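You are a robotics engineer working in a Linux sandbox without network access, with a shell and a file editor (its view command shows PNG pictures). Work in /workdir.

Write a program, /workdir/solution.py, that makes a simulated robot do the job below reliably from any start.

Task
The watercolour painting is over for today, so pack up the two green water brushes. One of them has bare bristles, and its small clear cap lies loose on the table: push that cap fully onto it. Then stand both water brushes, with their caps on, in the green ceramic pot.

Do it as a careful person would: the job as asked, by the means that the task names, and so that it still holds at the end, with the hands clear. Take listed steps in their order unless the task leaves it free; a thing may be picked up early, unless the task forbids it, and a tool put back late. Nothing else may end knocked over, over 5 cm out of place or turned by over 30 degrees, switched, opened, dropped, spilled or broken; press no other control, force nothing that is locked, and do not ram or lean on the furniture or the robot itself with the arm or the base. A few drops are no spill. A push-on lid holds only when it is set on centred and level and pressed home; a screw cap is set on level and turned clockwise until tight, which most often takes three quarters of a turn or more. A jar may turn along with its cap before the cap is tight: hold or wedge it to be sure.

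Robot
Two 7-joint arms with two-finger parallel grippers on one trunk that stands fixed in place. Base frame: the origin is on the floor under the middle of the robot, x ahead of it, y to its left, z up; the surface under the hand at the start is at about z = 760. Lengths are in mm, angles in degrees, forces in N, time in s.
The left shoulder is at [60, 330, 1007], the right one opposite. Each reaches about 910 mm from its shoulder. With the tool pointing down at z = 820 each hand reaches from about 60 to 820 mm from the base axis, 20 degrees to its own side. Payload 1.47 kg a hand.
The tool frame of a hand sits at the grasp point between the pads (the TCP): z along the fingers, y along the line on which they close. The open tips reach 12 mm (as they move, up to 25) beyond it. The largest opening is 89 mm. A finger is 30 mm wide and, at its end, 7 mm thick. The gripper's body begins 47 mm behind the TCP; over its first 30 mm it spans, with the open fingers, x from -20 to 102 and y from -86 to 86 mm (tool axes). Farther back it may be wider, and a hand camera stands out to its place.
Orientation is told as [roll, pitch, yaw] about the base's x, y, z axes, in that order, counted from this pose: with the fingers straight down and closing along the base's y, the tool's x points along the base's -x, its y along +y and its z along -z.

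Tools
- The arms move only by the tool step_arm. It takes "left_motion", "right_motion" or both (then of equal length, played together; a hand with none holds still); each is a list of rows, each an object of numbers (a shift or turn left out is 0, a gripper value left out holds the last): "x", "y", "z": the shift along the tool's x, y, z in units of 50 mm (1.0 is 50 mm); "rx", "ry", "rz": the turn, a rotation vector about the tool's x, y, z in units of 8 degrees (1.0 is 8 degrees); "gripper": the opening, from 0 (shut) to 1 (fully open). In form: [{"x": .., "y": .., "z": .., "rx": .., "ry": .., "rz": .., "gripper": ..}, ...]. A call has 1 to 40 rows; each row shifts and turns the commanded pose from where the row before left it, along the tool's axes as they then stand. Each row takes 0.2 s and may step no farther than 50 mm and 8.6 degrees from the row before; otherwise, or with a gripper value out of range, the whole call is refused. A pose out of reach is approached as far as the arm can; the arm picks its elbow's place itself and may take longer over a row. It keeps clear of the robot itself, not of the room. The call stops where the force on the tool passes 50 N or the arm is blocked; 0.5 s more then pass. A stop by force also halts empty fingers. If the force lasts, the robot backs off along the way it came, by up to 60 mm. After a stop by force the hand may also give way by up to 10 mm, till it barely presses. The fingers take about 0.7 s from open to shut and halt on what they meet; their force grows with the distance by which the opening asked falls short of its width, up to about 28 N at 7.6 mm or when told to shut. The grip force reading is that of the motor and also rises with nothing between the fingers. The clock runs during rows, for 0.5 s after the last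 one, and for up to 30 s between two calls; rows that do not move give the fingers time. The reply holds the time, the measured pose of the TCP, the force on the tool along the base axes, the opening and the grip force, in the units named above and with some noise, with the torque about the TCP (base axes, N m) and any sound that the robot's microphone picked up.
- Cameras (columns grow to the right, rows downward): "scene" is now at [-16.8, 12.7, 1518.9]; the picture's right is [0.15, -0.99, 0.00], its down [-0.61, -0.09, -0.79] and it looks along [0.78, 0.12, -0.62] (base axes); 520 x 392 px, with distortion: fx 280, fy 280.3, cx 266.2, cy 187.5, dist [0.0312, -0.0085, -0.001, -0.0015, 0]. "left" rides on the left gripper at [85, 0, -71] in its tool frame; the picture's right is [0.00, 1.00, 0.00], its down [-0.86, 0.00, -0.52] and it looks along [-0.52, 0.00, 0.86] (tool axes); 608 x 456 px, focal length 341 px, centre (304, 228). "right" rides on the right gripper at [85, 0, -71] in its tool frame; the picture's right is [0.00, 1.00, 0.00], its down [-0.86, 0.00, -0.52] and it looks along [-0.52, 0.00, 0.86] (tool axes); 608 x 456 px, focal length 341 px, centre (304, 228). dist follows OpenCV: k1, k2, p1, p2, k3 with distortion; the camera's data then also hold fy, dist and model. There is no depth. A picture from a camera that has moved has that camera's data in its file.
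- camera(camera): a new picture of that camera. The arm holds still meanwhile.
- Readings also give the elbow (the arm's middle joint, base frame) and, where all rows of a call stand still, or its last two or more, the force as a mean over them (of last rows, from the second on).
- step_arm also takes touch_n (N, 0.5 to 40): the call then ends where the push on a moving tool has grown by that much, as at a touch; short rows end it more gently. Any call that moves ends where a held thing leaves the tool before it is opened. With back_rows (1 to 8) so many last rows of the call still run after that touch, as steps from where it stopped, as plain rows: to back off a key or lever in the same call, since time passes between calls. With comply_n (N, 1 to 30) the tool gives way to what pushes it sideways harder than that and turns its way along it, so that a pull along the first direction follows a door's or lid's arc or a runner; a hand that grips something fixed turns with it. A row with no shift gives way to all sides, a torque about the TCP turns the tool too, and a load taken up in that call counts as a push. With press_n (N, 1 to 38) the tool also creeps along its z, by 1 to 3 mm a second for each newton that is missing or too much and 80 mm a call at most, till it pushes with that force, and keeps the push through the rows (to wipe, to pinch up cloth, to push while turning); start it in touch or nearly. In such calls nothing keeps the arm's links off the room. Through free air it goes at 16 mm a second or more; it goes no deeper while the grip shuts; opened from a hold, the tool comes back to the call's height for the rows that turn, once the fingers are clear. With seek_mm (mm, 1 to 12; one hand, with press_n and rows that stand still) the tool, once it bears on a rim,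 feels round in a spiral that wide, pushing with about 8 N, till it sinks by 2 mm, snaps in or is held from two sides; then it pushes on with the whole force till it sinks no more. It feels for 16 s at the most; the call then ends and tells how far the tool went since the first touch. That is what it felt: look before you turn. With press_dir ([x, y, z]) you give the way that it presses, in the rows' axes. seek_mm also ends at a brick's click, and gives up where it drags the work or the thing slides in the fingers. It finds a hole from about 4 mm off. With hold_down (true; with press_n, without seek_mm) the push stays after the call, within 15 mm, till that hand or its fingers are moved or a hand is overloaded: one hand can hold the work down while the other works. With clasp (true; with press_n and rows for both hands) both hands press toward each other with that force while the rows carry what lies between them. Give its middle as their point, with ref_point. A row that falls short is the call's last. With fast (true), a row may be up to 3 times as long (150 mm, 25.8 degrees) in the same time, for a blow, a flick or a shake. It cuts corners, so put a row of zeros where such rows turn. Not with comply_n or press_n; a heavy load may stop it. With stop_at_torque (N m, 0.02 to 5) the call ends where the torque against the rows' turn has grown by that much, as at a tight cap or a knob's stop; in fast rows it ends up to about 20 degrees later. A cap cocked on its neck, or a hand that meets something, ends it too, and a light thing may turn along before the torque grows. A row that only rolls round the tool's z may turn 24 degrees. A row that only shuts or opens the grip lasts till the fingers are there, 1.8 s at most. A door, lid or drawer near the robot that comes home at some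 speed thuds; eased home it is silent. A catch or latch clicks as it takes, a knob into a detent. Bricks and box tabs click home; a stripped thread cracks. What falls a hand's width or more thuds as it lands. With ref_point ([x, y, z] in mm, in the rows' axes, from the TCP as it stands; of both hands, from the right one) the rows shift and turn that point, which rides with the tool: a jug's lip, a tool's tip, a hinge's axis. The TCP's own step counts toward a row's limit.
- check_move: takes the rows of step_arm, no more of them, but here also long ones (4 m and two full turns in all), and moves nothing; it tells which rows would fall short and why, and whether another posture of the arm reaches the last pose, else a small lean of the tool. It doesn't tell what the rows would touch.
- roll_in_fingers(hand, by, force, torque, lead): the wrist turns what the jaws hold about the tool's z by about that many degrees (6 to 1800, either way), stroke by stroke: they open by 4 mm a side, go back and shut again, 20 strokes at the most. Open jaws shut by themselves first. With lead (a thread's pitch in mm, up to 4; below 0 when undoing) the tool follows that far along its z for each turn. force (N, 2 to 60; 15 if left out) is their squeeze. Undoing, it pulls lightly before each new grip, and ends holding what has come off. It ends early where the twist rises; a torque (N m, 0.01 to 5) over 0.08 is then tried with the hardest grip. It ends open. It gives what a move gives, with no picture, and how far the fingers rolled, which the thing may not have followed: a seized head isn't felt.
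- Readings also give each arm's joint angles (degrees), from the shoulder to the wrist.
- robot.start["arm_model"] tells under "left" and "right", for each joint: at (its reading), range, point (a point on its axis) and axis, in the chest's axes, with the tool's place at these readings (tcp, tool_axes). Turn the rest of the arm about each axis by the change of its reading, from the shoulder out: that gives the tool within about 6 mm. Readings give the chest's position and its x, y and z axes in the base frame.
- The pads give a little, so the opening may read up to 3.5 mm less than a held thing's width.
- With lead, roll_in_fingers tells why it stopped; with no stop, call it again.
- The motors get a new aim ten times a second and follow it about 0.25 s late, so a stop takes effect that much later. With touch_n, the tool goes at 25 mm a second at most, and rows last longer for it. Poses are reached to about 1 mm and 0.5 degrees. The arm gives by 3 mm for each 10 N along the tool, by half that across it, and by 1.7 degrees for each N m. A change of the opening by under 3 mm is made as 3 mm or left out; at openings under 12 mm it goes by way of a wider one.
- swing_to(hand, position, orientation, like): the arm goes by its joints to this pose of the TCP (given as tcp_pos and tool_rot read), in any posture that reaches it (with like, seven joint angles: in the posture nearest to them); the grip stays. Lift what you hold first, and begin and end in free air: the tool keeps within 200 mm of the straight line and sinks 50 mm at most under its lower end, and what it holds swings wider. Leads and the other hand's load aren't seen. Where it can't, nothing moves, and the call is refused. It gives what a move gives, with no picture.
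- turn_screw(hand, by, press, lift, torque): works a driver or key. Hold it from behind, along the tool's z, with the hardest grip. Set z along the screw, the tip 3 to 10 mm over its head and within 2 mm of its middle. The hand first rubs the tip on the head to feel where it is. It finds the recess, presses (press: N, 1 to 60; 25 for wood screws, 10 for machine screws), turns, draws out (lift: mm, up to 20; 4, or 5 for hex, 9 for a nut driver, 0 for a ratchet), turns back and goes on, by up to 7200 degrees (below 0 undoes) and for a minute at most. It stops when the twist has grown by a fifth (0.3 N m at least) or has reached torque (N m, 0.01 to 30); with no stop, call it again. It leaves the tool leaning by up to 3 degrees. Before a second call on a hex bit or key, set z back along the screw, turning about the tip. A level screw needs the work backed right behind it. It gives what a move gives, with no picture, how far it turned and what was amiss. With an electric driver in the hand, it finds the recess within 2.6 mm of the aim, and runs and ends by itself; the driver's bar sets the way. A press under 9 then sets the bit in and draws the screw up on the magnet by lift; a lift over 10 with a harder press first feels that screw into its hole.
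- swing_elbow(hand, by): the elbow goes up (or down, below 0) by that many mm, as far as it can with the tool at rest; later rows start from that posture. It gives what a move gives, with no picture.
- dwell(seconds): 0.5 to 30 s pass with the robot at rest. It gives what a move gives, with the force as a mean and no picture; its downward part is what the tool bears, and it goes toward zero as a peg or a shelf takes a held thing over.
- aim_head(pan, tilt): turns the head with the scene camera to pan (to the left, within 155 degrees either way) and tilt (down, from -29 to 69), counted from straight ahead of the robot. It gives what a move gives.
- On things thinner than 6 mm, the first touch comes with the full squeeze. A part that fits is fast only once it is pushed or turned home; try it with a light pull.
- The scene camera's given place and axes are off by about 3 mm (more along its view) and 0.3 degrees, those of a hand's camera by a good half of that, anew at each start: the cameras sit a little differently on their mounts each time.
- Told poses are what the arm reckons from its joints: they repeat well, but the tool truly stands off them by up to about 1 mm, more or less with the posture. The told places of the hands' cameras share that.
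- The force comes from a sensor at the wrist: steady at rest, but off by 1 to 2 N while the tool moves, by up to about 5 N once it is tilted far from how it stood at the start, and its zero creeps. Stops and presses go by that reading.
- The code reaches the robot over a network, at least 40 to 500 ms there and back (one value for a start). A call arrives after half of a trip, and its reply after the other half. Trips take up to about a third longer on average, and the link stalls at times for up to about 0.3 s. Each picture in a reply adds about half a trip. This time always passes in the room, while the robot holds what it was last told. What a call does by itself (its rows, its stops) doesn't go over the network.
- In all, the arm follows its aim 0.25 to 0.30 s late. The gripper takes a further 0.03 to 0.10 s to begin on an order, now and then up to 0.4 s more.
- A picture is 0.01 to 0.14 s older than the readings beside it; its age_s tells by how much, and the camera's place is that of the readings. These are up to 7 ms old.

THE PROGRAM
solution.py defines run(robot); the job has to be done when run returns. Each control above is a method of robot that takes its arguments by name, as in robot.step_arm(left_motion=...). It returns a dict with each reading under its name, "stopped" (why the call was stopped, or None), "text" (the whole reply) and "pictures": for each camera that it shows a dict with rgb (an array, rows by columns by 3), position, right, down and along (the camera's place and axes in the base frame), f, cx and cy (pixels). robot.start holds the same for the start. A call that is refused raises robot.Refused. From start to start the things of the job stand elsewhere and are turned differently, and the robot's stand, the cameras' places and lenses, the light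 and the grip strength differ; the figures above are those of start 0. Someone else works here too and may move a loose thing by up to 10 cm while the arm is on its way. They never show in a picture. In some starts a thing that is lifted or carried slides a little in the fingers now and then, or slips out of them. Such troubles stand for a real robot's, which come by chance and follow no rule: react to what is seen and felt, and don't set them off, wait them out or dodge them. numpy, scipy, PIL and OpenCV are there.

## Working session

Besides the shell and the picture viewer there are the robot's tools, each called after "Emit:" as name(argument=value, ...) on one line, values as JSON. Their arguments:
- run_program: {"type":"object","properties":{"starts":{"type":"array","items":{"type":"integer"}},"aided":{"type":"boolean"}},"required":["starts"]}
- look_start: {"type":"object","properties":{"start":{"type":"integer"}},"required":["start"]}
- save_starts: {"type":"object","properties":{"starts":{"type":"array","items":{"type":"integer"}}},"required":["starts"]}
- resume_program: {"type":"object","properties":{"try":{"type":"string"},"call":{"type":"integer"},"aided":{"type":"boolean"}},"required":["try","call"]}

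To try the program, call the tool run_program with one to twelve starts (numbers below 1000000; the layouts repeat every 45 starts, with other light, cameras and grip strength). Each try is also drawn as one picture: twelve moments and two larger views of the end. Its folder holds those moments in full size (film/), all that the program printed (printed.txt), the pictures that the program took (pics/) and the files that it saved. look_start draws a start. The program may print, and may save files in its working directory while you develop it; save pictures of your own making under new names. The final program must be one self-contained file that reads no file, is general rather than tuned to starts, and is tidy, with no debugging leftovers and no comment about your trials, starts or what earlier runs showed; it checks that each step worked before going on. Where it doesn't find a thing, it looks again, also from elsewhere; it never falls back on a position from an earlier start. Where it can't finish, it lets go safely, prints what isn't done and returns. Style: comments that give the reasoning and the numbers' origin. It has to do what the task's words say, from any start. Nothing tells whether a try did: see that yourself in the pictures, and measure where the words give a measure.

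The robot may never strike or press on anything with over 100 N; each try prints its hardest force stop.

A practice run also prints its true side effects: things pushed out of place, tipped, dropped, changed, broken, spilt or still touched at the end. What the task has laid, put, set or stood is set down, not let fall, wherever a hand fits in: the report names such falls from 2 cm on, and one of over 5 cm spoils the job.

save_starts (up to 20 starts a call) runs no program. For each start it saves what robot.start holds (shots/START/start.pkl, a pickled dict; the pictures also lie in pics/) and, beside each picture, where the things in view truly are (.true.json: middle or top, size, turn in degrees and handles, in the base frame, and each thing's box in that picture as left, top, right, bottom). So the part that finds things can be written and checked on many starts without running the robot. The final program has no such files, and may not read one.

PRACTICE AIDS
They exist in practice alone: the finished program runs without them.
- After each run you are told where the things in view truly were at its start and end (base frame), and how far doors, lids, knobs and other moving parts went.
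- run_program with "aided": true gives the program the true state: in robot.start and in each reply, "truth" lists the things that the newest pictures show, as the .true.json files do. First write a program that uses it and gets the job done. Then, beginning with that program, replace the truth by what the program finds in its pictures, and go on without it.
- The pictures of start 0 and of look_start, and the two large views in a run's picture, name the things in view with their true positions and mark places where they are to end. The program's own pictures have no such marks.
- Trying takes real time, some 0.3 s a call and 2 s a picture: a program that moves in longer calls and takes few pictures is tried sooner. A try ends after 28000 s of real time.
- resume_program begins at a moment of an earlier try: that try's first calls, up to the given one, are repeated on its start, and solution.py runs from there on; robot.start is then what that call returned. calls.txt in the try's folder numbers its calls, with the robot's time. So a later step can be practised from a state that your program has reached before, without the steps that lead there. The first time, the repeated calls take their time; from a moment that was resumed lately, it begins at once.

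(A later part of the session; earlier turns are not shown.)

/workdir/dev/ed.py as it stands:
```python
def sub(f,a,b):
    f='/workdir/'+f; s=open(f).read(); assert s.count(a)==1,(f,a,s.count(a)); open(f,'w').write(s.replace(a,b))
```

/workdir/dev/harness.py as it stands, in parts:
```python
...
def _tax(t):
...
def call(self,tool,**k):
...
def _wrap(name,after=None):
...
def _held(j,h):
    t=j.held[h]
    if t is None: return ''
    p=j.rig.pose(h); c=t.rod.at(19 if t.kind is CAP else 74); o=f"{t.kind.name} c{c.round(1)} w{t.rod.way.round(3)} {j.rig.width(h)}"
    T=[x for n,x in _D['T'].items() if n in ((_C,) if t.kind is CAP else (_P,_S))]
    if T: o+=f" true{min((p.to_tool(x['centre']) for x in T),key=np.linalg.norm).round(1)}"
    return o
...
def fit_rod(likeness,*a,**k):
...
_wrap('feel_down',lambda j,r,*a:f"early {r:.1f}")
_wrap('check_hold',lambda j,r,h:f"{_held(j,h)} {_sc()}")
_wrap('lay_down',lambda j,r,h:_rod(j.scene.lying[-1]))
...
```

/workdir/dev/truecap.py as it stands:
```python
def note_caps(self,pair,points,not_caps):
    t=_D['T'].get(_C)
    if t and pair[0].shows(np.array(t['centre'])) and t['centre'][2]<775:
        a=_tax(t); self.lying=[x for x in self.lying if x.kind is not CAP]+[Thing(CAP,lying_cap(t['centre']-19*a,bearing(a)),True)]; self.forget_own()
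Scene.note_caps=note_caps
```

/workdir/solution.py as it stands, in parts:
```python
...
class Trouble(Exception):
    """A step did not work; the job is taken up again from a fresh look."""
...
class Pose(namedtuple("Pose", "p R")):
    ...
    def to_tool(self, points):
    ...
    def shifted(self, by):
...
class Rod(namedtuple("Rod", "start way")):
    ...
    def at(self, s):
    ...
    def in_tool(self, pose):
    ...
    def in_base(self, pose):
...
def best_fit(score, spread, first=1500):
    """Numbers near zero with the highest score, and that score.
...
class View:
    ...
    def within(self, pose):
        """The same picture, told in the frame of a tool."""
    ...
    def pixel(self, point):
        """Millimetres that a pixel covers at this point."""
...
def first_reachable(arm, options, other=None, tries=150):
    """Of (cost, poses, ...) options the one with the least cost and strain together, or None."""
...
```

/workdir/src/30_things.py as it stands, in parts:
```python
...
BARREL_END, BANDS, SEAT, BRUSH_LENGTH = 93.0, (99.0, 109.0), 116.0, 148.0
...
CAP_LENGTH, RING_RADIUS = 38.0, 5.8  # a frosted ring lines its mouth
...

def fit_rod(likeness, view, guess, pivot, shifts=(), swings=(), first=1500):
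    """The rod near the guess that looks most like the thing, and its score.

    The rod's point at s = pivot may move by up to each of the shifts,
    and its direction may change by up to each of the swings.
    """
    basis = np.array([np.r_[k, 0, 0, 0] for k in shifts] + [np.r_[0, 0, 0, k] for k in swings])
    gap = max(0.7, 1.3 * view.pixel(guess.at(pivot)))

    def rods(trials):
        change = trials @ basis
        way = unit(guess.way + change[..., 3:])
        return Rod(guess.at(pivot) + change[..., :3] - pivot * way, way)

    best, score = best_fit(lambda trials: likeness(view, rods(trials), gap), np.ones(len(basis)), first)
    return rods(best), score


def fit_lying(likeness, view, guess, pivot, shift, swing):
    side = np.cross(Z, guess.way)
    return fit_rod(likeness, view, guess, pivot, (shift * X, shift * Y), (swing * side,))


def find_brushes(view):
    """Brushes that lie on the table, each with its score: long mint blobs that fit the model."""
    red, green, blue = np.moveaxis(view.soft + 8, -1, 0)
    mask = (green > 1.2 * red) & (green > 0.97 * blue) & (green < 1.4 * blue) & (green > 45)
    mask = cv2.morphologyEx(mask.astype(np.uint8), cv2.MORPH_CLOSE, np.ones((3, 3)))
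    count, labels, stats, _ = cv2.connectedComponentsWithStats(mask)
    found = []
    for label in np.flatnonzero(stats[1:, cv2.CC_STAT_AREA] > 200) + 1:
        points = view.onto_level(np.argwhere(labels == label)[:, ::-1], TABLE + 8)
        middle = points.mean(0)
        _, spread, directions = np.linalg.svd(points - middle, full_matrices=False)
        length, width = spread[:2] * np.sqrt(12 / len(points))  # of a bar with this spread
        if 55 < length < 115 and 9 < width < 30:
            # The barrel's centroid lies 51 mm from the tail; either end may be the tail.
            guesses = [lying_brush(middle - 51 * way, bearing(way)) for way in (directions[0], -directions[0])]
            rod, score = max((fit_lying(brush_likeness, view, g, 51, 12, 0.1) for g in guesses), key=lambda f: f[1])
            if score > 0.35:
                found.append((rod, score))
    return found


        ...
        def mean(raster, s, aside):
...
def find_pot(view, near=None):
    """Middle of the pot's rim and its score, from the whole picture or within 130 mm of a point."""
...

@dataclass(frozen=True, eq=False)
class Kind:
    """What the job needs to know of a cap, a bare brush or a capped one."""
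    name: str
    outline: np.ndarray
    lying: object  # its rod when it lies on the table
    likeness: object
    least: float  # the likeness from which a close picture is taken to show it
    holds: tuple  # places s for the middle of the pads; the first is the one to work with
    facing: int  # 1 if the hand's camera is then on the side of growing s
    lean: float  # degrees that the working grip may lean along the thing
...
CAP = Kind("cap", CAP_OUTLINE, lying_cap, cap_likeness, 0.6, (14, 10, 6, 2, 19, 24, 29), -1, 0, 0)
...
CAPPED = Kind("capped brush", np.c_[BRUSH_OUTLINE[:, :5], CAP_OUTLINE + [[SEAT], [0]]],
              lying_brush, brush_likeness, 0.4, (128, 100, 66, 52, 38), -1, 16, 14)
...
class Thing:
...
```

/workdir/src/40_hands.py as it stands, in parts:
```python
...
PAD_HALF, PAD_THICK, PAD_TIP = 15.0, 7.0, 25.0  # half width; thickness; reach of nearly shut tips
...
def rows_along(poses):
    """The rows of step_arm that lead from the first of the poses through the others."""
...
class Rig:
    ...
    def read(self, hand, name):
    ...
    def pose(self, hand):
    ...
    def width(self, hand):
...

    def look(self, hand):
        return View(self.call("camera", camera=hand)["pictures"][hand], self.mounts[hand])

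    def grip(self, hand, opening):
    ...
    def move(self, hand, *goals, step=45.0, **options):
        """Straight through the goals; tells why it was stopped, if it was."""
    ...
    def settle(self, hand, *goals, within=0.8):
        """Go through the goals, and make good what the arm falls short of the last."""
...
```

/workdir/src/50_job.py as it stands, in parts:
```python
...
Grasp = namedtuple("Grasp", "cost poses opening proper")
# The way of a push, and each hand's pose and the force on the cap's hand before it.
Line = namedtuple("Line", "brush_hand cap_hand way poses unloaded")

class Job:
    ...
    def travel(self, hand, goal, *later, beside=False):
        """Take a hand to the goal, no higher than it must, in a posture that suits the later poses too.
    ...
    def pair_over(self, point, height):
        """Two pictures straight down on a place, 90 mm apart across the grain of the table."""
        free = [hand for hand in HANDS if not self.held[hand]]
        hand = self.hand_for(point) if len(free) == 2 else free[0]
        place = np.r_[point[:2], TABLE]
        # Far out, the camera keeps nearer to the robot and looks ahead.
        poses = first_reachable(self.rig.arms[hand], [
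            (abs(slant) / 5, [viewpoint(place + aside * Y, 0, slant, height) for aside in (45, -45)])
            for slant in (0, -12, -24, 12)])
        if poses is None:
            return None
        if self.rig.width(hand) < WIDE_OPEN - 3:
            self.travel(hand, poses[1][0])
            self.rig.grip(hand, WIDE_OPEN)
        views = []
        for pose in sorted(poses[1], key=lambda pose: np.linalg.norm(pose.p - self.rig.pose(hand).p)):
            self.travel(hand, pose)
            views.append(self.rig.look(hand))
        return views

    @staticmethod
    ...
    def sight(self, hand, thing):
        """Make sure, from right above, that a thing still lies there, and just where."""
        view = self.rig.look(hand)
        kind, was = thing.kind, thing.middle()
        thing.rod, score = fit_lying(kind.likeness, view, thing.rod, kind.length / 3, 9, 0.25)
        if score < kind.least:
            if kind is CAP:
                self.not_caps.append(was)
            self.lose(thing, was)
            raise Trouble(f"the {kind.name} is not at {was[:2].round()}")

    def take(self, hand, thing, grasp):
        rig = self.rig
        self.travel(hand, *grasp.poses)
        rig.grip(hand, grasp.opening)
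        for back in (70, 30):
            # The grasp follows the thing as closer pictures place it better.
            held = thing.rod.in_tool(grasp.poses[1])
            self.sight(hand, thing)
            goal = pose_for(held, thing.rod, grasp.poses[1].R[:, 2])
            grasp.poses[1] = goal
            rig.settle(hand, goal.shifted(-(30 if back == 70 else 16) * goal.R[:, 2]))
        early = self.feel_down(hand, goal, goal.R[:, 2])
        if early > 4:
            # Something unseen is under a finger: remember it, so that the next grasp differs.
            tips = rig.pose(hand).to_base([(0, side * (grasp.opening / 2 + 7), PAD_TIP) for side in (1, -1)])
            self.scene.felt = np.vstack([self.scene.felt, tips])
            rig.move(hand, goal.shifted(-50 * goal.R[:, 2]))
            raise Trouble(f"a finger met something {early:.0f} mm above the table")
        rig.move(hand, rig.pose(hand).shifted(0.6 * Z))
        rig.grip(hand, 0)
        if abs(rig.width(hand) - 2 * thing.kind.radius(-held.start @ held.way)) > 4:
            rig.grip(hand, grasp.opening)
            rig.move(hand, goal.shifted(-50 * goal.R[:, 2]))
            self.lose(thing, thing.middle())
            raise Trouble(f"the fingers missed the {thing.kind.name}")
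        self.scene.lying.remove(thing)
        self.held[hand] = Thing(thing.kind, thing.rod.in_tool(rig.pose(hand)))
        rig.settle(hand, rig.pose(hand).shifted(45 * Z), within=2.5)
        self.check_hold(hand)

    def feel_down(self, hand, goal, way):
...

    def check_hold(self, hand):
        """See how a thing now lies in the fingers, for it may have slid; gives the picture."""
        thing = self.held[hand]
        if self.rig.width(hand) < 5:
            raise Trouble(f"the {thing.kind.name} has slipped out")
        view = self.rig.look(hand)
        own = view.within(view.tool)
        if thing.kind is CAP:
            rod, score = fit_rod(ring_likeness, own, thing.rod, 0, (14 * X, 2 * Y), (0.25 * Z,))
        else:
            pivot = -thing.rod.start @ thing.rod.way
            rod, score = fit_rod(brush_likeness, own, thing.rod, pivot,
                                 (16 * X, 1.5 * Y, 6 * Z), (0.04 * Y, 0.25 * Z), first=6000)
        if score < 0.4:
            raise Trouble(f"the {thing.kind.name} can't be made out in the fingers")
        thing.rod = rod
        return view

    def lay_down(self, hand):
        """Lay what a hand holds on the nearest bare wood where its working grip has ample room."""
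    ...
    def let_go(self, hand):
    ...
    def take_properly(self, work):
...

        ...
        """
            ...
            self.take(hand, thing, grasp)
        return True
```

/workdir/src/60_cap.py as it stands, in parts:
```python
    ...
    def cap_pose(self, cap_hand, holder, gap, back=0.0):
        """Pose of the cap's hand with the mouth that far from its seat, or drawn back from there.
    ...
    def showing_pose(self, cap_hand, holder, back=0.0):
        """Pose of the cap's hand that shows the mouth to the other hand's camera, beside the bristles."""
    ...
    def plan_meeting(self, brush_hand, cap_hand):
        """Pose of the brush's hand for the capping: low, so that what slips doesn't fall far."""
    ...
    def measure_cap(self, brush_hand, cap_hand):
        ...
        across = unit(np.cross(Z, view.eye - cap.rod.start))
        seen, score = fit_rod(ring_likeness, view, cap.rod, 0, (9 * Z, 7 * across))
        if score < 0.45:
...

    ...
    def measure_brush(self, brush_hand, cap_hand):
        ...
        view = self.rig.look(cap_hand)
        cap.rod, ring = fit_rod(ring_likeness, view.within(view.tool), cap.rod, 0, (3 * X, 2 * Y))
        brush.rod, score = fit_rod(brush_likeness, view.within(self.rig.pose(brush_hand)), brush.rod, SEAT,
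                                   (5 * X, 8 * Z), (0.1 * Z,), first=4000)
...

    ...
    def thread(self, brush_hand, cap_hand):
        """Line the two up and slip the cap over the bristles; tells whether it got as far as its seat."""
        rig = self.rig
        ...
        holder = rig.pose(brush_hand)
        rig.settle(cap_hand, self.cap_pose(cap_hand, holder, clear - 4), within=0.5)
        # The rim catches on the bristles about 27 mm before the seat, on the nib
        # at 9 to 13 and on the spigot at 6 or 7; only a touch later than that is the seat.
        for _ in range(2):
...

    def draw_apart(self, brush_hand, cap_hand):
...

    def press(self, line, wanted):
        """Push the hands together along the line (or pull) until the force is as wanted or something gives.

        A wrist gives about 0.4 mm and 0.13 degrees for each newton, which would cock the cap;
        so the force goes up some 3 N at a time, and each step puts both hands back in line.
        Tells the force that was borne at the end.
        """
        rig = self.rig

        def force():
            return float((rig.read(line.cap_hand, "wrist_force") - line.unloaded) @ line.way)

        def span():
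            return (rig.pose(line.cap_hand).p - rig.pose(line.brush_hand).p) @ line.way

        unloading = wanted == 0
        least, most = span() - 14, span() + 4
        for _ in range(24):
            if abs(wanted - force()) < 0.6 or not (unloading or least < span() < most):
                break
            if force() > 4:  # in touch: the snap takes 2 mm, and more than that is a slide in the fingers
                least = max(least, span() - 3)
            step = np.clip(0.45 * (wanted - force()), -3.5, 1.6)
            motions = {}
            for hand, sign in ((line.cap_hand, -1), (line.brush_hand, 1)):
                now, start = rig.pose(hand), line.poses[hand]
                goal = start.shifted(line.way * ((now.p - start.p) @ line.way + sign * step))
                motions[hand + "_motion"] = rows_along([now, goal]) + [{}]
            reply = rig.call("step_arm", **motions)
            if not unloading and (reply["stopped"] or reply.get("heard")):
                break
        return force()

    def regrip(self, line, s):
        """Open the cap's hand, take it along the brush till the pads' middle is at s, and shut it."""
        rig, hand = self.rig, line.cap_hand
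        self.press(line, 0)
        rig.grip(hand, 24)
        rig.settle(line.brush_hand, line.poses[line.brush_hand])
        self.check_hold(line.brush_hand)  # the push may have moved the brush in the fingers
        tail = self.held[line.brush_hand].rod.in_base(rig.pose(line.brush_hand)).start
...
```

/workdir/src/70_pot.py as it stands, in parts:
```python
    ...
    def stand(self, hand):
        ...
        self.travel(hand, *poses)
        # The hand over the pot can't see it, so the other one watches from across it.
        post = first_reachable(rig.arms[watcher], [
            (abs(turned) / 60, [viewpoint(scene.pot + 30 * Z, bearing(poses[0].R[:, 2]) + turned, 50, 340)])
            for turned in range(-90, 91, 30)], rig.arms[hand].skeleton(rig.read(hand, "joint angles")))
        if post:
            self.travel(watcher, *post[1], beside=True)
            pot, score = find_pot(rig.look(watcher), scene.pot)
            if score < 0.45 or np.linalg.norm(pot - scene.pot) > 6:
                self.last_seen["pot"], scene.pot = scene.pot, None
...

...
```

```bash
cd /workdir; python3 - <<'E'
import sys; sys.path.insert(0,'dev')
from ed import sub
f='src/60_cap.py'
s=open(f).read()
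a=s.index("    def press(self")
s=s[:a]+'''    def press(self, line, wanted):
        """Push the hands together along the line (or pull) until the force is as wanted or something gives.

        A wrist gives about 0.4 mm and 0.13 degrees for each newton, which would cock the cap;
        so the force goes up some 3 N at a time, and each step puts both hands back in line.
        Tells the force that was borne at the end.
        """
        rig = self.rig

        def force():
            return float((rig.read(line.cap_hand, "wrist_force") - line.unloaded) @ line.way)

        def span():
            return (rig.pose(line.cap_hand).p - rig.pose(line.brush_hand).p) @ line.way

        unloading = wanted == 0
        least, most = span() - 14, span() + 3
        for _ in range(24):
            if abs(wanted - force()) < 0.6 or not (unloading or least < span() < most):
                break
            if force() > 8:  # in firm touch: the snap takes 2 mm, and more is a slide in the fingers
                least = max(least, span() - 3.5)
            step = np.clip(0.45 * (wanted - force()), -3.5, 1.6)
            motions = {}
            for hand, sign in ((line.cap_hand, -1), (line.brush_hand, 1)):
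                now, start = rig.pose(hand), line.poses[hand]
                goal = start.shifted(line.way * ((now.p - start.p) @ line.way + sign * step))
                motions[hand + "_motion"] = rows_along([now, goal]) + [{}]
            reply = rig.call("step_arm", **motions)
            if not unloading and (reply["stopped"] or reply.get("heard")):
                break
        return force()

    def regrip(self, line, s):
        """Open the cap's hand, take it along the line till the pads' middle is at s, and shut it."""
        rig, hand = self.rig, line.cap_hand
        self.press(line, 0)
        rig.grip(hand, 24)
        rig.settle(line.brush_hand, line.poses[line.brush_hand])
        self.check_hold(line.brush_hand)  # the push may have moved the brush in the fingers
        tail = self.held[line.brush_hand].rod.in_base(rig.pose(line.brush_hand)).start
        start = line.poses[hand]
        rig.settle(hand, start.shifted((s - (start.p - tail) @ line.way) * line.way))
        line.unloaded = rig.mean_force(hand)
        rig.grip(hand, 0)

    def push_home(self, line):
        """Seat the cap, and tell whether it then bears a light pull."""
        self.press(line, 7)
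        # A push fit takes up to about 35 N, which is also where the cap slides through the pads.
        # The edge of the shut fingers on its end can't slide, and lets the cap line itself up.
        self.regrip(line, SEAT + CAP_LENGTH + PAD_HALF + 7)
        self.press(line, 44)  # the robot stops itself at 50 N
        # For the pull the pads keep clear of the collar; a seated cap bears 5 N at least.
        self.regrip(line, SEAT + PAD_HALF + 4)
        if self.rig.width(line.cap_hand) < 5:
            raise Trouble("the cap has fallen off")
        return self.press(line, -3.6) < -2.8

    def put_cap_on(self, brush_hand, cap_hand):
        rig = self.rig
        holder = self.plan_meeting(brush_hand, cap_hand)
        self.travel(brush_hand, holder)
        self.travel(cap_hand, self.showing_pose(cap_hand, holder, 60), self.cap_pose(cap_hand, holder, 45, 28),
                    self.cap_pose(cap_hand, holder, 0), beside=True)
        line = next(filter(None, (self.thread(brush_hand, cap_hand) for _ in range(3))), None)
        if line is None:
            raise Trouble("the cap does not go over the bristles")
        if not any(self.push_home(line) for _ in range(2)):
            self.draw_apart(brush_hand, cap_hand)
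            raise Trouble("the cap does not hold")
        self.regrip(line, CAPPED.holds[0])
        rod = self.held[brush_hand].rod.in_base(rig.pose(brush_hand))
        self.held[cap_hand] = Thing(CAPPED, rod.in_tool(rig.pose(cap_hand)))
        self.let_go(brush_hand)
        now = rig.pose(brush_hand)
        rig.move(brush_hand, now.shifted(-70 * now.R[:, 2]))
'''
open(f,'w').write(s)
sub(f,'''"""Line the two up and slip the cap over the bristles; tells whether it got as far as its seat."""''','''"""Line the two up and slip the cap over the bristles; gives their line if it got as far as its seat."""''')
sub(f,'''within=0.5)
''','''within=0.5)
        unloaded = rig.mean_force(cap_hand)
''')
sub(f,'''                return True
        self.draw_apart(brush_hand, cap_hand)
        return False''','''                way = self.held[brush_hand].rod.in_base(holder).way
                poses = {brush_hand: holder, cap_hand: self.cap_pose(cap_hand, holder, 0)}
                return Line(brush_hand, cap_hand, way, poses, unloaded)
        self.draw_apart(brush_hand, cap_hand)
        return None''')
sub('src/50_job.py','''# The way of a push, and each hand's pose and the force on the cap's hand before it.
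Line = namedtuple("Line", "brush_hand cap_hand way poses unloaded")''','''

@dataclass
class Line:
    """The common axis of brush and cap while they are pushed together."""
    brush_hand: str
    cap_hand: str
    way: np.ndarray
    poses: dict  # a pose on the line for each hand
    unloaded: np.ndarray  # what the cap's hand reads when nothing pushes on it''')
sub('src/40_hands.py','''    def look(self, hand):''','''    def mean_force(self, hand):
        self.call("dwell", seconds=0.5)
        return self.read(hand, "wrist_force")

    def look(self, hand):''')
# joint fits
sub('src/30_things.py','''def fit_rod(likeness, view, guess, pivot, shifts=(), swings=(), first=1500):
    """The rod near the guess that looks most like the thing, and its score.''','''def fit_rod(likeness, views, guess, pivot, shifts=(), swings=(), first=1500):
    """The rod near the guess that looks most like the thing in these pictures, and its score.''')
sub('src/30_things.py','''    gap = max(0.7, 1.3 * view.pixel(guess.at(pivot)))
''','''    gaps = [max(0.7, 1.3 * view.pixel(guess.at(pivot))) for view in views]
''')
sub('src/30_things.py','''    best, score = best_fit(lambda trials: likeness(view, rods(trials), gap), np.ones(len(basis)), first)
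    return rods(best), score''','''    def score(trials):
        return np.mean([likeness(view, rods(trials), gap) for view, gap in zip(views, gaps)], 0)

    best, value = best_fit(score, np.ones(len(basis)), first)
    return rods(best), value''')
sub('src/30_things.py','''def fit_lying(likeness, view, guess, pivot, shift, swing):
    side = np.cross(Z, guess.way)
    return fit_rod(likeness, view, guess''','''def fit_lying(likeness, views, guess, pivot, shift, swing):
    side = np.cross(Z, guess.way)
    return fit_rod(likeness, views, guess''')
sub('src/30_things.py','fit_lying(brush_likeness, view, g,','fit_lying(brush_likeness, [view], g,')
sub('src/50_job.py','fit_lying(kind.likeness, view, thing','fit_lying(kind.likeness, [view], thing')
s=open('src/50_job.py').read()
a=s.index("    def check_hold"); b=s.index("    def lay_down")
s=s[:a]+'''    def check_hold(self, hand, *other_views):
        """See how a thing now lies in the fingers, for it may have slid; gives the hand's picture."""
        thing = self.held[hand]
        if self.rig.width(hand) < 5:
            raise Trouble(f"the {thing.kind.name} has slipped out")
        view = self.rig.look(hand)
        views = [v.within(view.tool) for v in (view, *other_views)]
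        if thing.kind is CAP:
            rod, score = fit_rod(ring_likeness, views, thing.rod, 0, (14 * X, 2 * Y), (0.25 * Z,))
        else:
            pivot = -thing.rod.start @ thing.rod.way
            rod, score = fit_rod(brush_likeness, views, thing.rod, pivot,
                                 (16 * thing.rod.way, 1.5 * Y, 6 * Z), (0.04 * Y, 0.25 * Z), first=6000)
            # One camera hardly tells depth and pitch, so they stay as known unless that is clearly the worse fit.
            slid, slid_score = fit_rod(brush_likeness, views[:1], thing.rod, pivot, (16 * thing.rod.way, Y), (0.03 * Y,))
            if not other_views and slid_score > score - 0.12:
                rod = slid
        if score < 0.4:
            raise Trouble(f"the {thing.kind.name} can't be made out in the fingers")
        thing.rod = rod
        return view

'''+s[b:]
open('src/50_job.py','w').write(s)
sub(f,'fit_rod(ring_likeness, view, cap.rod','fit_rod(ring_likeness, [view], cap.rod')
sub(f,'fit_rod(ring_likeness, view.within(view.tool), cap.rod','fit_rod(ring_likeness, [view.within(view.tool)], cap.rod')
sub(f,'fit_rod(brush_likeness, view.within(self.rig.pose(brush_hand)), brush.rod','fit_rod(brush_likeness, [view.within(self.rig.pose(brush_hand))], brush.rod')
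f='src/70_pot.py'
sub(f,'''        # The hand over the pot can't see it, so the other one watches from across it.
        post = first_reachable(rig.arms[watcher], [
            (abs(turned) / 60,''','''        # The hand over the pot sees neither the pot nor the brush's pitch; the other one sees both from aside.
        post = first_reachable(rig.arms[watcher], [
            (abs(abs(turned) - 60) / 40,''')
sub(f,'''        if post:
            self.travel(watcher, *post[1], beside=True)
            pot, score = find_pot(rig.look(watcher), scene.pot)
''','''        views = []
        if post:
            self.travel(watcher, *post[1], beside=True)
            views = [rig.look(watcher)]
            pot, score = find_pot(views[0], scene.pot)
''')
sub(f,"        self.check_hold(hand)\n","        self.check_hold(hand, *views)\n")
sub('dev/harness.py',"_wrap('check_hold',lambda j,r,h:","_wrap('check_hold',lambda j,r,h,*a:")
sub('dev/harness.py','''if T: o+=f" true{min((p.to_tool(x['centre']) for x in T),key=np.linalg.norm).round(1)}"''','''if T:
        x=min(T,key=lambda x:np.linalg.norm(p.to_tool(x['centre']))); o+=f" true{p.to_tool(x['centre']).round(1)}{(_tax(x)@p.R).round(2)}"''')
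E
cat src/*.py dev/harness.py dev/truecap.py > solution.py; python3 -c "import solution"
```

```text
(no output)
```

Emit:
run_program(starts=[6,10,16,28], aided=true)

```text
start 6: the program crashed; ended at 251 s after 174 calls; force stops 0; side effects: water brush is still touched; picture: runs/017_start6/film.png
truly, at the start (base frame, mm): painting water brush middle [652.0, -182.0, 768.0], turned -179.0 degrees; spare water brush middle [705.0, 197.0, 768.0], turned -79.0 degrees; brush pot middle [451.0, 119.0, 810.0], turned 34.0 degrees; stamped watercolour card middle [667.0, -9.0, 760.0], its own corners [[584.0, 87.0, 760.0], [593.0, -131.0, 760.0], [722.0, -125.0, 760.0], [794.0, 96.0, 760.0]], 100% lying open; black gesso jar lid middle [669.0, 270.0, 814.0], turned 5.0 degrees; spare water brush cap middle [646.0, 185.0, 771.0], turned -79.0 degrees; black gesso jar middle [669.0, 270.0, 789.0], turned 5.0 degrees; upper clip handle middle [712.0, 235.0, 770.0], turned to -0.0 degrees (shut 0.0, open 24.0); heat tool switch middle [719.0, 375.0, 804.0], slid to 0.0 (shut 0.0, open 8.0)
truly, at the end (base frame, mm): painting water brush middle [670.0, -202.0, 813.0], turned 180.0 degrees; spare water brush middle [705.0, 197.0, 768.0], turned -79.0 degrees; painting water brush cap middle [432.0, 426.0, 765.0], turned 179.0 degrees; quarter sheet of kitchen paper middle [725.0, -345.0, 760.0], its own corners [[663.0, -298.0, 760.0], [678.0, -407.0, 760.0], [787.0, -392.0, 760.0], [772.0, -283.0, 760.0]], 100% lying open; pink steel magnet plate middle [858.0, -209.0, 763.0], turned -89.0 degrees; stamped watercolour card middle [667.0, -9.0, 760.0], its own corners [[584.0, 87.0, 760.0], [593.0, -131.0, 760.0], [722.0, -125.0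, 760.0], [794.0, 96.0, 760.0]], 100% lying open; rinse water jar middle [850.0, -335.0, 807.0], turned -90.0 degrees; flat gesso brush middle [659.0, 534.0, 765.0], turned -2.0 degrees; black gesso jar lid middle [669.0, 270.0, 814.0], turned 5.0 degrees; black gesso jar middle [669.0, 270.0, 789.0], turned 5.0 degrees; watercolour palette middle [872.0, -6.0, 768.0], turned -88.0 degrees; white art board middle [660.0, -500.0, 761.0], turned -3.0 degrees; heat tool middle [722.0, 411.0, 782.0], turned 86.0 degrees; heat tool cord middle [695.0, 540.0, 767.0]; brush pot middle [451.0, 119.0, 810.0], turned 34.0 degrees; sprig rubber stamp middle [830.0, -470.0, 771.0], turned -86.0 degrees
truly, parts that move: upper clip handle turns from 0 (shut) to 24 (open) degrees: -0 at the start, -0 to -0 on the way, -0 at the end; heat tool switch slides from 0 (shut) to 8 (open) mm: 0 at the start, 0 to 0 on the way, 0 at the end; journal cover turns from 0 (shut) to 189 (open) degrees: -0 at the start, -0 to -0 on the way, -0 at the end
Trying again: the cap is not at [430. 425.].
Trying again: the cap is not at [432. 426.].
dev stop

start 10: the program ran to its end; ended at 376 s after 245 calls; force stops 0; side effects: none; picture: runs/017_start10/film.png
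truly, at the start (base frame, mm): painting water brush middle [602.0, -132.0, 768.0], turned -179.0 degrees; spare water brush middle [655.0, 247.0, 768.0], turned -79.0 degrees; black ink pad lid middle [610.0, -670.0, 774.0], turned -94.0 degrees; black ink pad middle [610.0, -670.0, 767.0], turned -94.0 degrees; white art board middle [610.0, -450.0, 761.0], turned -3.0 degrees; brush pot middle [496.0, 199.0, 810.0], turned -166.0 degrees; tulip rubber stamp middle [785.0, -635.0, 771.0], turned -87.0 degrees; peony rubber stamp middle [790.0, -525.0, 771.0], turned -95.0 degrees; black gesso jar lid middle [619.0, 320.0, 814.0], turned 5.0 degrees; sprig rubber stamp middle [780.0, -420.0, 771.0], turned -86.0 degrees; spare water brush cap middle [596.0, 235.0, 771.0], turned -79.0 degrees; black gesso jar middle [619.0, 320.0, 789.0], turned 5.0 degrees; quarter sheet of kitchen paper middle [675.0, -295.0, 760.0], its own corners [[613.0, -248.0, 760.0], [628.0, -357.0, 760.0], [737.0, -342.0, 760.0], [722.0, -233.0, 760.0]], 100% lying open; upper clip handle middle [662.0, 285.0, 770.0], turned to -0.0 degrees (shut 0.0, open 24.0); heat tool switch middle [669.0, 425.0, 804.0], slid to 0.0 (shut 0.0, open 8.0); wide letter clip middle [665.0, 281.0, 764.0], turned -142.0 degrees
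truly, at the end (base frame, mm): painting water brush middle [489.0, 178.0, 838.0], turned -107.0 degrees; spare water brush middle [480.0, 196.0, 832.0], turned -26.0 degrees; flat gesso brush middle [609.0, 584.0, 765.0], turned -2.0 degrees; black ink pad lid middle [610.0, -670.0, 774.0], turned -94.0 degrees; black ink pad middle [610.0, -670.0, 767.0], turned -94.0 degrees; white art board middle [610.0, -450.0, 761.0], turned -3.0 degrees; heat tool cord middle [645.0, 590.0, 767.0]; heat tool middle [672.0, 461.0, 782.0], turned 86.0 degrees; black gesso jar lid middle [619.0, 320.0, 814.0], turned 5.0 degrees; black gesso jar middle [619.0, 320.0, 789.0], turned 5.0 degrees; spare water brush cap middle [466.0, 167.0, 883.0], turned -26.0 degrees; brush pot middle [496.0, 199.0, 810.0], turned -166.0 degrees; painting water brush cap middle [485.0, 157.0, 894.0], turned -32.0 degrees; upper clip handle middle [662.0, 285.0, 770.0], turned to -0.0 degrees (shut 0.0, open 24.0); quarter sheet of kitchen paper middle [675.0, -295.0, 760.0], its own corners [[613.0, -248.0, 760.0], [628.0, -357.0, 760.0], [737.0, -342.0, 760.0], [722.0, -233.0, 760.0]], 100% lying open; peony rubber stamp middle [790.0, -525.0, 771.0], turned -95.0 degrees
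truly, parts that move: upper clip handle turns from 0 (shut) to 24 (open) degrees: -0 at the start, -0 to -0 on the way, -0 at the end; heat tool switch slides from 0 (shut) to 8 (open) mm: 0 at the start, 0 to 0 on the way, 0 at the end; journal cover turns from 0 (shut) to 189 (open) degrees: -0 at the start, -0 to -0 on the way, -0 at the end

start 16: the program crashed; ended at 170 s after 149 calls; force stops 0; side effects: water brush is still touched; picture: runs/017_start16/film.png
truly, at the start (base frame, mm): painting water brush middle [702.0, -132.0, 768.0], turned -179.0 degrees; spare water brush middle [755.0, 247.0, 768.0], turned -79.0 degrees; brush pot middle [638.0, 156.0, 810.0], turned -173.0 degrees; black gesso jar lid middle [719.0, 320.0, 814.0], turned 5.0 degrees; black ink pad lid middle [710.0, -670.0, 774.0], turned -94.0 degrees
truly, at the end (base frame, mm): painting water brush middle [701.0, -143.0, 813.0], turned 180.0 degrees; brush pot top [638.0, 156.0, 767.0], turned -173.0 degrees; spare water brush middle [755.0, 247.0, 768.0], turned -79.0 degrees; painting water brush cap middle [578.0, 295.0, 765.0], turned -44.0 degrees; black gesso jar lid middle [719.0, 320.0, 814.0], turned 5.0 degrees; spare water brush cap middle [696.0, 235.0, 771.0], turned -79.0 degrees; black gesso jar middle [719.0, 320.0, 789.0], turned 5.0 degrees; brush pot middle [638.0, 156.0, 810.0], turned -173.0 degrees; quarter sheet of kitchen paper middle [775.0, -295.0, 760.0], its own corners [[713.0, -248.0, 760.0], [728.0, -357.0, 760.0], [837.0, -342.0, 760.0], [822.0, -233.0, 760.0]], 100% lying open; upper clip handle middle [762.0, 285.0, 770.0], turned to -0.0 degrees (shut 0.0, open 24.0); stamped watercolour card middle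 [718.0, 41.0, 760.0], its own corners [[634.0, 137.0, 760.0], [643.0, -81.0, 760.0], [772.0, -75.0, 760.0], [844.0, 146.0, 760.0]], 100% lying open; rinse water jar middle [900.0, -285.0, 807.0], turned -90.0 degrees; heat tool middle [771.0, 461.0, 782.0], turned 86.0 degrees; watercolour palette middle [922.0, 45.0, 768.0], turned -88.0 degrees; white art board middle [710.0, -450.0, 761.0], turned -3.0 degrees; matte medium cap middle [894.0, 269.0, 863.0], turned -38.0 degrees
truly, parts that move: upper clip handle turns from 0 (shut) to 24 (open) degrees: -0 at the start, -0 to -0 on the way, -0 at the end; journal cover turns from 0 (shut) to 189 (open) degrees: -0 at the start, -0 to -0 on the way, -0 at the end; heat tool switch slides from 0 (shut) to 8 (open) mm: 0 at the start, 0 to 0 on the way, 0 at the end
Trying again: the cap is not at [576. 296.].
Trying again: the cap is not at [578. 295.].
dev stop

start 28: the program ran to its end; ended at 341 s after 260 calls; force stops 0; side effects: none; picture: runs/017_start28/film.png
truly, at the start (base frame, mm): painting water brush middle [702.0, -132.0, 768.0], turned -179.0 degrees; brush pot top [621.0, 93.0, 767.0], turned 20.0 degrees; spare water brush middle [755.0, 247.0, 768.0], turned -79.0 degrees; black gesso jar lid middle [719.0, 320.0, 814.0], turned 5.0 degrees; black gesso jar middle [719.0, 320.0, 789.0], turned 5.0 degrees; spare water brush cap middle [696.0, 235.0, 771.0], turned -79.0 degrees; brush pot middle [621.0, 93.0, 810.0], turned 20.0 degrees; heat tool switch middle [769.0, 425.0, 804.0], slid to 0.0 (shut 0.0, open 8.0); upper clip handle middle [762.0, 285.0, 770.0], turned to -0.0 degrees (shut 0.0, open 24.0); wide letter clip middle [765.0, 281.0, 764.0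], turned -142.0 degrees; heat tool middle [771.0, 461.0, 782.0], turned 86.0 degrees; painting water brush cap middle [800.0, 230.0, 765.0], turned -112.0 degrees; flat gesso brush middle [709.0, 584.0, 765.0], turned -2.0 degrees; heat tool cord middle [745.0, 590.0, 767.0]; stamped watercolour card middle [718.0, 41.0, 760.0], its own corners [[634.0, 137.0, 760.0], [643.0, -80.0, 760.0], [772.0, -75.0, 760.0], [844.0, 146.0, 760.0]], 100% lying open
truly, at the end (base frame, mm): painting water brush middle [617.0, 76.0, 837.0], turned -106.0 degrees; spare water brush middle [634.0, 86.0, 832.0], turned -7.0 degrees; flat gesso brush middle [709.0, 584.0, 765.0], turned -2.0 degrees; black ink pad lid middle [710.0, -670.0, 774.0], turned -94.0 degrees; black ink pad middle [710.0, -670.0, 767.0], turned -94.0 degrees; white art board middle [710.0, -450.0, 761.0], turned -3.0 degrees; heat tool cord middle [745.0, 590.0, 767.0]; black gesso jar lid middle [719.0, 320.0, 814.0], turned 5.0 degrees; heat tool middle [771.0, 461.0, 782.0], turned 86.0 degrees; black gesso jar middle [719.0, 320.0, 789.0], turned 5.0 degrees
truly, parts that move: heat tool switch slides from 0 (shut) to 8 (open) mm: 0 at the start, 0 to 0 on the way, 0 at the end; upper clip handle turns from 0 (shut) to 24 (open) degrees: -0 at the start, -0 to -0 on the way, -0 at the end; journal cover turns from 0 (shut) to 189 (open) degrees: -0 at the start, -0 to -0 on the way, -0 at the end
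Trying again: the capped brush has slipped out.
```

```bash
cd /workdir; for s in 6 16; do echo == $s; sed -n '/plan_grasp/,$p' runs/017_start$s/trace.txt | cut -c1-190 | grep -v "park" | head -40; done
```

```text
== 6
[45 100] plan_grasp right bare brush cost 0.0 proper True [-65.9  -0.   20.6] z[ 0.  0. -1.]
[45 100] plan_grasp left cap cost 5.2 proper False [ 2.  -0.  20.8] z[ 0.13 -0.05 -0.99]
[48 107] sight left cap [769.2 173.3 766.5] [-0.93  0.36 -0.05] [0.83]
[52 111] sight left cap [769.2 173.  766.5] [-0.94  0.33 -0.05] [0.85]
[54 115] feel_down left early 0.3
[58 119] check_hold left cap c[-17.3  -0.   19.9] w[-1.   -0.   -0.07] 12.4 true[-18.8  -0.2  19.8][-1.   -0.01 -0.09] [0.82]
[58 119] CHECK left hand would fall short: row 1 (row 1: the arm is stretched; short by 11.0 mm and 0.0 degrees; another posture of the arm reaches the last pose)
[63 133] feel_down left early 4.0
[65 136] lay_down left cap [430.  406.  766.5] [-0.    1.   -0.05]
[65 136] plan_grasp right bare brush cost 0.0 proper True [-65.9  -0.   20.6] z[ 0.  0. -1.]
[65 136] plan_grasp left cap cost 0.0 proper True [14.   0.  18.5] z[ 0.  0. -1.]
[68 142] sight right bare brush [ 652.3 -255.1  764.4] [-0.01  1.    0.05] [0.79]
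[71 145] sight right bare brush [ 652.  -254.8  764.4] [-0.01  1.    0.05] [0.78]
[73 149] feel_down right early 0.3
[77 153] check_hold right bare brush c[ 7.8 -0.1 18.1] w[ 1.   -0.01 -0.05] 19.2 true[ 6.9 -0.7 18.2][ 1.   -0.01 -0.05] [0.84, 0.77]
[80 158] TROUBLE the cap is not at [430. 425.]
[84 168] feel_down right early 3.6
[86 170] lay_down right bare brush [ 670.  -276.   764.4] [0.   1.   0.05]
[86 170] recover 
[92 182] inspect 270 [430. 425. 766.] ['capped brush [778.3 211.6 764.4] [-0.98 -0.19  0.05]', 'bare brush [ 670.  -276.   764.4] [0.   1.   0.05]', 'cap [431.7 407.  766.5] [ 0.02  1.   -0.
[92 182] plan_grasp right bare brush cost 0.0 proper True [-65.9   0.   20.6] z[ 0.  0. -1.]
[92 182] plan_grasp left cap cost 0.0 proper True [14.  -0.  18.5] z[ 0.  0. -1.]
[95 186] sight right bare brush [ 670.4 -275.8  764.4] [0.01 1.   0.05] [0.44, 0.8]
[97 188] sight right bare brush [ 670.5 -275.6  764.4] [0.   1.   0.05] [0.79]
[99 192] feel_down right early 0.2
[103 196] check_hold right bare brush c[ 7.2 -0.1 17.9] w[ 1.   -0.   -0.05] 19.2 true[ 7.1  0.2 18.1][ 1.    0.   -0.05] [0.88, 0.81]
[106 203] TROUBLE the cap is not at [432. 426.]
[110 212] feel_down right early 3.5
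[112 215] lay_down right bare brush [ 670.  -276.   764.4] [0.   1.   0.05]
[112 215] recover 
[118 226] inspect 270 [432. 426. 766.] ['capped brush [778.3 211.6 764.4] [-0.98 -0.19  0.05]', 'bare brush [ 670.  -276.   764.4] [0.   1.   0.05]', 'cap [431.7 407.  766.5] [ 0.02  1.   -0
[118 226] plan_grasp right bare brush cost 0.0 proper True [-65.9   0.   20.6] z[ 0.  0. -1.]
[118 226] plan_grasp left cap cost 0.0 proper True [14.  -0.  18.5] z[ 0.  0. -1.]
[121 232] sight right bare brush [ 669.4 -275.7  764.4] [0.01 1.   0.05] [0.5, 0.78]
[124 235] sight right bare brush [ 669.3 -275.9  764.4] [0.01 1.   0.05] [0.78]
[127 240] feel_down right early 0.4
[131 244] check_hold right bare brush c[ 8.4 -0.1 17.3] w[ 1.   -0.01 -0.05] 19.2 true[ 7.9  0.1 17.4][ 1.   -0.01 -0.05] [0.89, 0.81]
[134 250] TROUBLE the cap is not at [432. 426.]
== 16
[32 52] plan_grasp right bare brush cost 0.0 proper True [-65.9  -0.   20.6] z[ 0.  0. -1.]
[32 52] plan_grasp left cap cost 6.0 proper False [ 5.8 -0.  24.2] z[ 0.26 -0.1  -0.96]
[35 60] sight left cap [817.  224.5 766.5] [-0.93  0.36 -0.05] [0.65]
[37 62] sight left cap [817.6 224.1 766.5] [-0.93  0.37 -0.05] [0.76]
[39 64] feel_down left early 0.2
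[43 68] check_hold left cap c[-12.9   0.   21.4] w[-0.98 -0.   -0.21] 12.3 true[-13.1   0.7  21.2][-0.97  0.03 -0.23] [0.98]
[46 77] feel_down left early 3.7
[48 80] lay_down left cap [589.9 309.9 766.5] [-0.71 -0.71 -0.05]
[48 80] plan_grasp right bare brush cost 0.0 proper True [-65.9  -0.   20.6] z[ 0.  0. -1.]
[48 80] plan_grasp left cap cost 0.0 proper True [14.   0.  18.5] z[ 0.  0. -1.]
[51 85] sight right bare brush [ 701.2 -204.9  764.4] [-0.02  1.    0.05] [0.76]
[54 88] sight right bare brush [ 701.5 -204.2  764.4] [-0.01  1.    0.05] [0.73]
[56 90] feel_down right early -0.2
[60 94] check_hold right bare brush c[ 8.1 -0.  17.1] w[ 1.   -0.01 -0.05] 19.1 true[ 7.4 -0.  17.5][ 1.   -0.01 -0.05] [0.82, 0.75]
[63 97] TROUBLE the cap is not at [576. 296.]
[67 105] feel_down right early 3.9
[69 108] lay_down right bare brush [ 700.  -216.   764.4] [0.   1.   0.05]
[69 108] recover 
[75 116] inspect 270 [576. 296. 766.] ['capped brush [826.8 261.5 764.4] [-0.98 -0.18  0.05]', 'bare brush [ 700.  -216.   764.4] [0.   1.   0.05]', 'cap [591.2 308.6 766.5] [-0.69 -0.72 -0.
[75 116] plan_grasp right bare brush cost 0.0 proper True [-65.9   0.   20.6] z[ 0.  0. -1.]
[75 116] plan_grasp left cap cost 0.0 proper True [14.  -0.  18.5] z[ 0.  0. -1.]
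[78 119] sight right bare brush [ 699.2 -215.6  764.4] [-0.    1.    0.05] [0.47, 0.74]
[80 121] sight right bare brush [ 699.4 -215.3  764.4] [0.   1.   0.05] [0.76]
[83 125] feel_down right early 0.0
[87 128] check_hold right bare brush c[ 7.7  0.  16.9] w[ 1.    0.01 -0.05] 19.1 true[ 6.2  0.3 17.3][ 1.   -0.   -0.05] [0.81, 0.74]
[90 133] TROUBLE the cap is not at [578. 295.]
[94 141] feel_down right early 3.8
[96 143] lay_down right bare brush [ 700.  -216.   764.4] [0.   1.   0.05]
[96 143] recover 
[102 152] inspect 270 [578. 295. 766.] ['capped brush [826.8 261.5 764.4] [-0.98 -0.18  0.05]', 'bare brush [ 700.  -216.   764.4] [0.   1.   0.05]', 'cap [591.2 308.6 766.5] [-0.69 -0.72 -0
[102 152] plan_grasp right bare brush cost 0.0 proper True [-65.9   0.   20.6] z[ 0.  0. -1.]
[102 152] plan_grasp left cap cost 0.0 proper True [14.  -0.  18.5] z[ 0.  0. -1.]
[105 156] sight right bare brush [ 699.7 -216.2  764.4] [-0.    1.    0.05] [0.56, 0.74]
[107 157] sight right bare brush [ 699.9 -215.8  764.4] [-0.    1.    0.05] [0.78]
[110 161] feel_down right early -0.2
[114 165] check_hold right bare brush c[ 8.1 -0.  17.4] w[ 1.   -0.   -0.05] 19.1 true[ 7.3  0.7 16.4][ 1.   -0.   -0.05] [0.83, 0.77]
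[117 170] TROUBLE the cap is not at [578. 295.]
```

```bash
cd /workdir; for s in 10 28; do echo == $s; sed -n '/measure_brush/,$p' runs/017_start$s/trace.txt | cut -c1-200 | grep -v "park\|press 0\|regrip"| head -44; done
```

```text
== 10
[106 200] measure_brush right left bare brush c[ 7.7  0.1 18.3] w[ 1.   -0.   -0.06] 19.2 true[ 7.2 -0.6 17.5][ 1.    0.   -0.05] | cap c[-7.2 -0.2 20.4] w[-1.   -0.    0.05] 12.5 true[-6.4 -0.3 19.7]
[109 207] gap right left 1.1 F[-1.36 -0.29 -0.36] w 19.2 12.5
[112 211] press 7 6.8 seq 3/0.5 6/0.5 7/0.5 F[-6.67  0.64  2.65]
[117 216] check_hold right bare brush c[-0.9  0.5 18.8] w[ 1.    0.01 -0.06] 19.2 true[ 7.3 -1.1 17.9][ 1.    0.   -0.05] [0.66, 0.58]
[129 232] HEARD snap
[129 232] press 44 23.3 seq 4/41.5 6/41.1 9/41.2 12/40.7 14/40.6 16/40.6 19/40.3 22/40.4 23/39.3 F[-23.4    0.58  -0.41]
[134 238] STOP stopped in row 2 (left hand): the held thing left the tool; the commanded pose is now the measured one
[137 241] check_hold right bare brush c[ 9.2  0.3 18.2] w[ 1.   -0.   -0.06] 19.2 true[ 6.6 -0.4 17.9][ 1.   -0.01 -0.01] [0.8, 0.7]
[142 248] press -3.6 -4.0 seq -3/10.6 -4/10.6 F[ 4.05 -0.35  0.19]
[147 253] check_hold right bare brush c[ 8.5  0.1 18.2] w[ 1.   -0.   -0.06] 19.2 true[ 7.5  0.1 17.7][ 1.   -0.01 -0.05] [0.69, 0.61]
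[152 260] plan_standing left foot [  2.   8. -93.] way [-0.09 -0.33  0.94] z[-0.25 -0.92 -0.3 ] cpu 3.7
[158 283] check_hold left capped brush c[56.1  0.6 17.8] w[-1.   -0.02  0.09] 13.1 true[56.5  1.2 17.6][-0.9  -0.35 -0.27] [0.54, 0.44]
[160 291] feel_down left early 1.9
[169 314] look_into_pot ['capped brush [497.  206.4 767. ] [-0.09 -0.33  0.94]']
[169 314] plan_grasp left capped brush cost 1.4 proper True [127.8   1.6  24.3] z[-0.05  0.24 -0.97]
[172 320] sight left capped brush [727.8 261.6 764.4] [-0.98 -0.19  0.05] [0.56]
[174 322] sight left capped brush [728.2 261.4 764.4] [-0.98 -0.19  0.05] [0.56]
[176 326] feel_down left early -0.3
[180 329] check_hold left capped brush c[53.6  0.6 21.3] w[-1.   -0.02 -0.05] 13.1 true[52.8  0.8 21.6][-1.   -0.02 -0.05] [0.67, 0.56]
[180 329] plan_standing left foot [ -2.  26. -93.] way [-0.24 -0.24  0.94] z[-0.65 -0.65 -0.39]
[184 342] check_hold left capped brush c[52.5  0.7 21.7] w[-1.   -0.03 -0.05] 13.1 true[52.5  1.3 21.6][-1.    0.07 -0.06] [0.53, 0.5]
[186 351] feel_down left early 0.8
[195 372] look_into_pot ['capped brush [497.  206.4 767. ] [-0.09 -0.33  0.94]', 'capped brush [493.  225.2 767. ] [-0.24 -0.24  0.94]']
== 28
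[82 122] measure_brush right left bare brush c[ 9.7  0.3 19. ] w[ 1.   -0.   -0.09] 19.2 true[ 8.7 -0.1 17. ][ 1.   -0.   -0.06] | cap c[ 3.   0.4 22.8] w[-0.98  0.    0.18] 12.0 true[ 1.   0.5 20.3][
[86 129] gap right left -0.8 F[-0.9   0.37  1.01] w 19.2 12.0
[89 132] press 7 6.5 seq 4/-1.2 5/-1.3 6/-1.0 F[-5.93  0.81  3.43]
[95 138] check_hold right bare brush c[ 8.5  0.3 17.8] w[ 1.    0.01 -0.  ] 19.2 true[ 9.6 -0.1 17.2][ 1.    0.01 -0.05] [0.71, 0.59]
[111 155] HEARD snap
[111 155] press 44 19.7 seq 0/38.6 0/36.4 0/32.7 3/31.9 5/31.2 7/31.4 9/31.5 11/31.4 14/31.2 16/31.3 18/30.9 20/29.7 F[-19.57   0.39   2.45]
[119 163] check_hold right bare brush c[ 9.6  0.3 17.8] w[ 1.    0.01 -0.  ] 19.2 true[ 9.1 -0.4 17.5][ 1.   -0.02  0.01] [0.84, 0.76]
[127 172] press -3.6 -4.1 seq -2/2.0 -3/2.2 -4/2.1 F[4.85 1.58 3.54]
[132 177] check_hold right bare brush c[ 8.3  0.3 17.8] w[ 1.    0.01 -0.  ] 19.2 true[ 9.4  0.6 16.9][ 1.    0.01 -0.05] [0.71, 0.68]
[138 184] plan_standing left foot [  2.   8. -93.] way [-0.09 -0.33  0.94] z[-0.25 -0.95 -0.18] cpu 4.1
[144 206] check_hold left capped brush c[55.3  0.6 15.6] w[-0.99 -0.01  0.17] 13.2 true[56.5  0.6 13.4][-0.88 -0.44 -0.18] [0.54, 0.33]
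[147 215] feel_down left early 0.8
[156 235] look_into_pot ['capped brush [622.1  99.3 767. ] [-0.09 -0.33  0.94]']
[156 235] plan_grasp left capped brush cost 1.4 proper True [127.8   1.6  24.3] z[-0.05  0.24 -0.97]
[159 240] sight left capped brush [828.3 260.5 764.4] [-0.98 -0.18  0.05] [0.58]
[161 242] sight left capped brush [828.2 260.9 764.4] [-0.98 -0.18  0.05] [0.59]
[164 246] feel_down left early 0.2
[168 249] check_hold left capped brush c[47.1  0.5 20.9] w[-1.   -0.01 -0.05] 13.2 true[54.5  0.4 21. ][-1.   -0.   -0.05] [0.68, 0.6]
[168 249] plan_standing left foot [ 15.  22. -93.] way [ 0.09 -0.33  0.94] z[ 0.24 -0.89 -0.39]
[168 249] CHECK left hand would fall short: row 1, 2 (row 1: the arm is stretched; short by 25.0 mm and 0.0 degrees; another posture of the arm reaches the last pose)
[169 254] STOP stopped in row 5 (left hand): the held thing left the tool; the commanded pose is now the measured one
[169 254] HEARD thud, thud
[173 262] TROUBLE the capped brush has slipped out
[174 263] recover 
[181 277] inspect 380 [642.  89. 955.] ['capped brush [704.9 184.5 764.4] [-0.8   0.59  0.05]']
[185 282] inspect [643. 230. 768.] ['capped brush [703.9 186.2 764.4] [-0.8   0.6   0.05]']
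[185 282] plan_grasp left capped brush cost 0.1 proper True [127.8  -0.   20.6] z[ 0.  0. -1.]
[188 288] sight left capped brush [705.1 187.3 764.4] [-0.81  0.58  0.05] [0.58]
[190 290] sight left capped brush [705.1 187.3 764.4] [-0.8   0.59  0.05] [0.58]
[192 293] feel_down left early 0.8
[196 296] check_hold left capped brush c[53.6  1.  18. ] w[-1.   -0.02 -0.05] 13.2 true[53.7  1.2 17.7][-1.   -0.04 -0.05] [0.67, 0.59]
[196 296] plan_standing left foot [ 15.  22. -93.] way [ 0.09 -0.33  0.94] z[ 0.24 -0.89 -0.39]
[200 310] check_hold left capped brush c[52.4  0.4 19.8] w[-1.   -0.01 -0.07] 13.2 true[54.2  0.  17. ][-0.99 -0.15 -0.09] [0.42, 0.47]
[202 318] feel_down left early 1.3
[211 336] look_into_pot ['capped brush [622.1  99.3 767. ] [-0.09 -0.33  0.94]', 'capped brush [638.7 117.4 767. ] [ 0.09 -0.33  0.94]']
```

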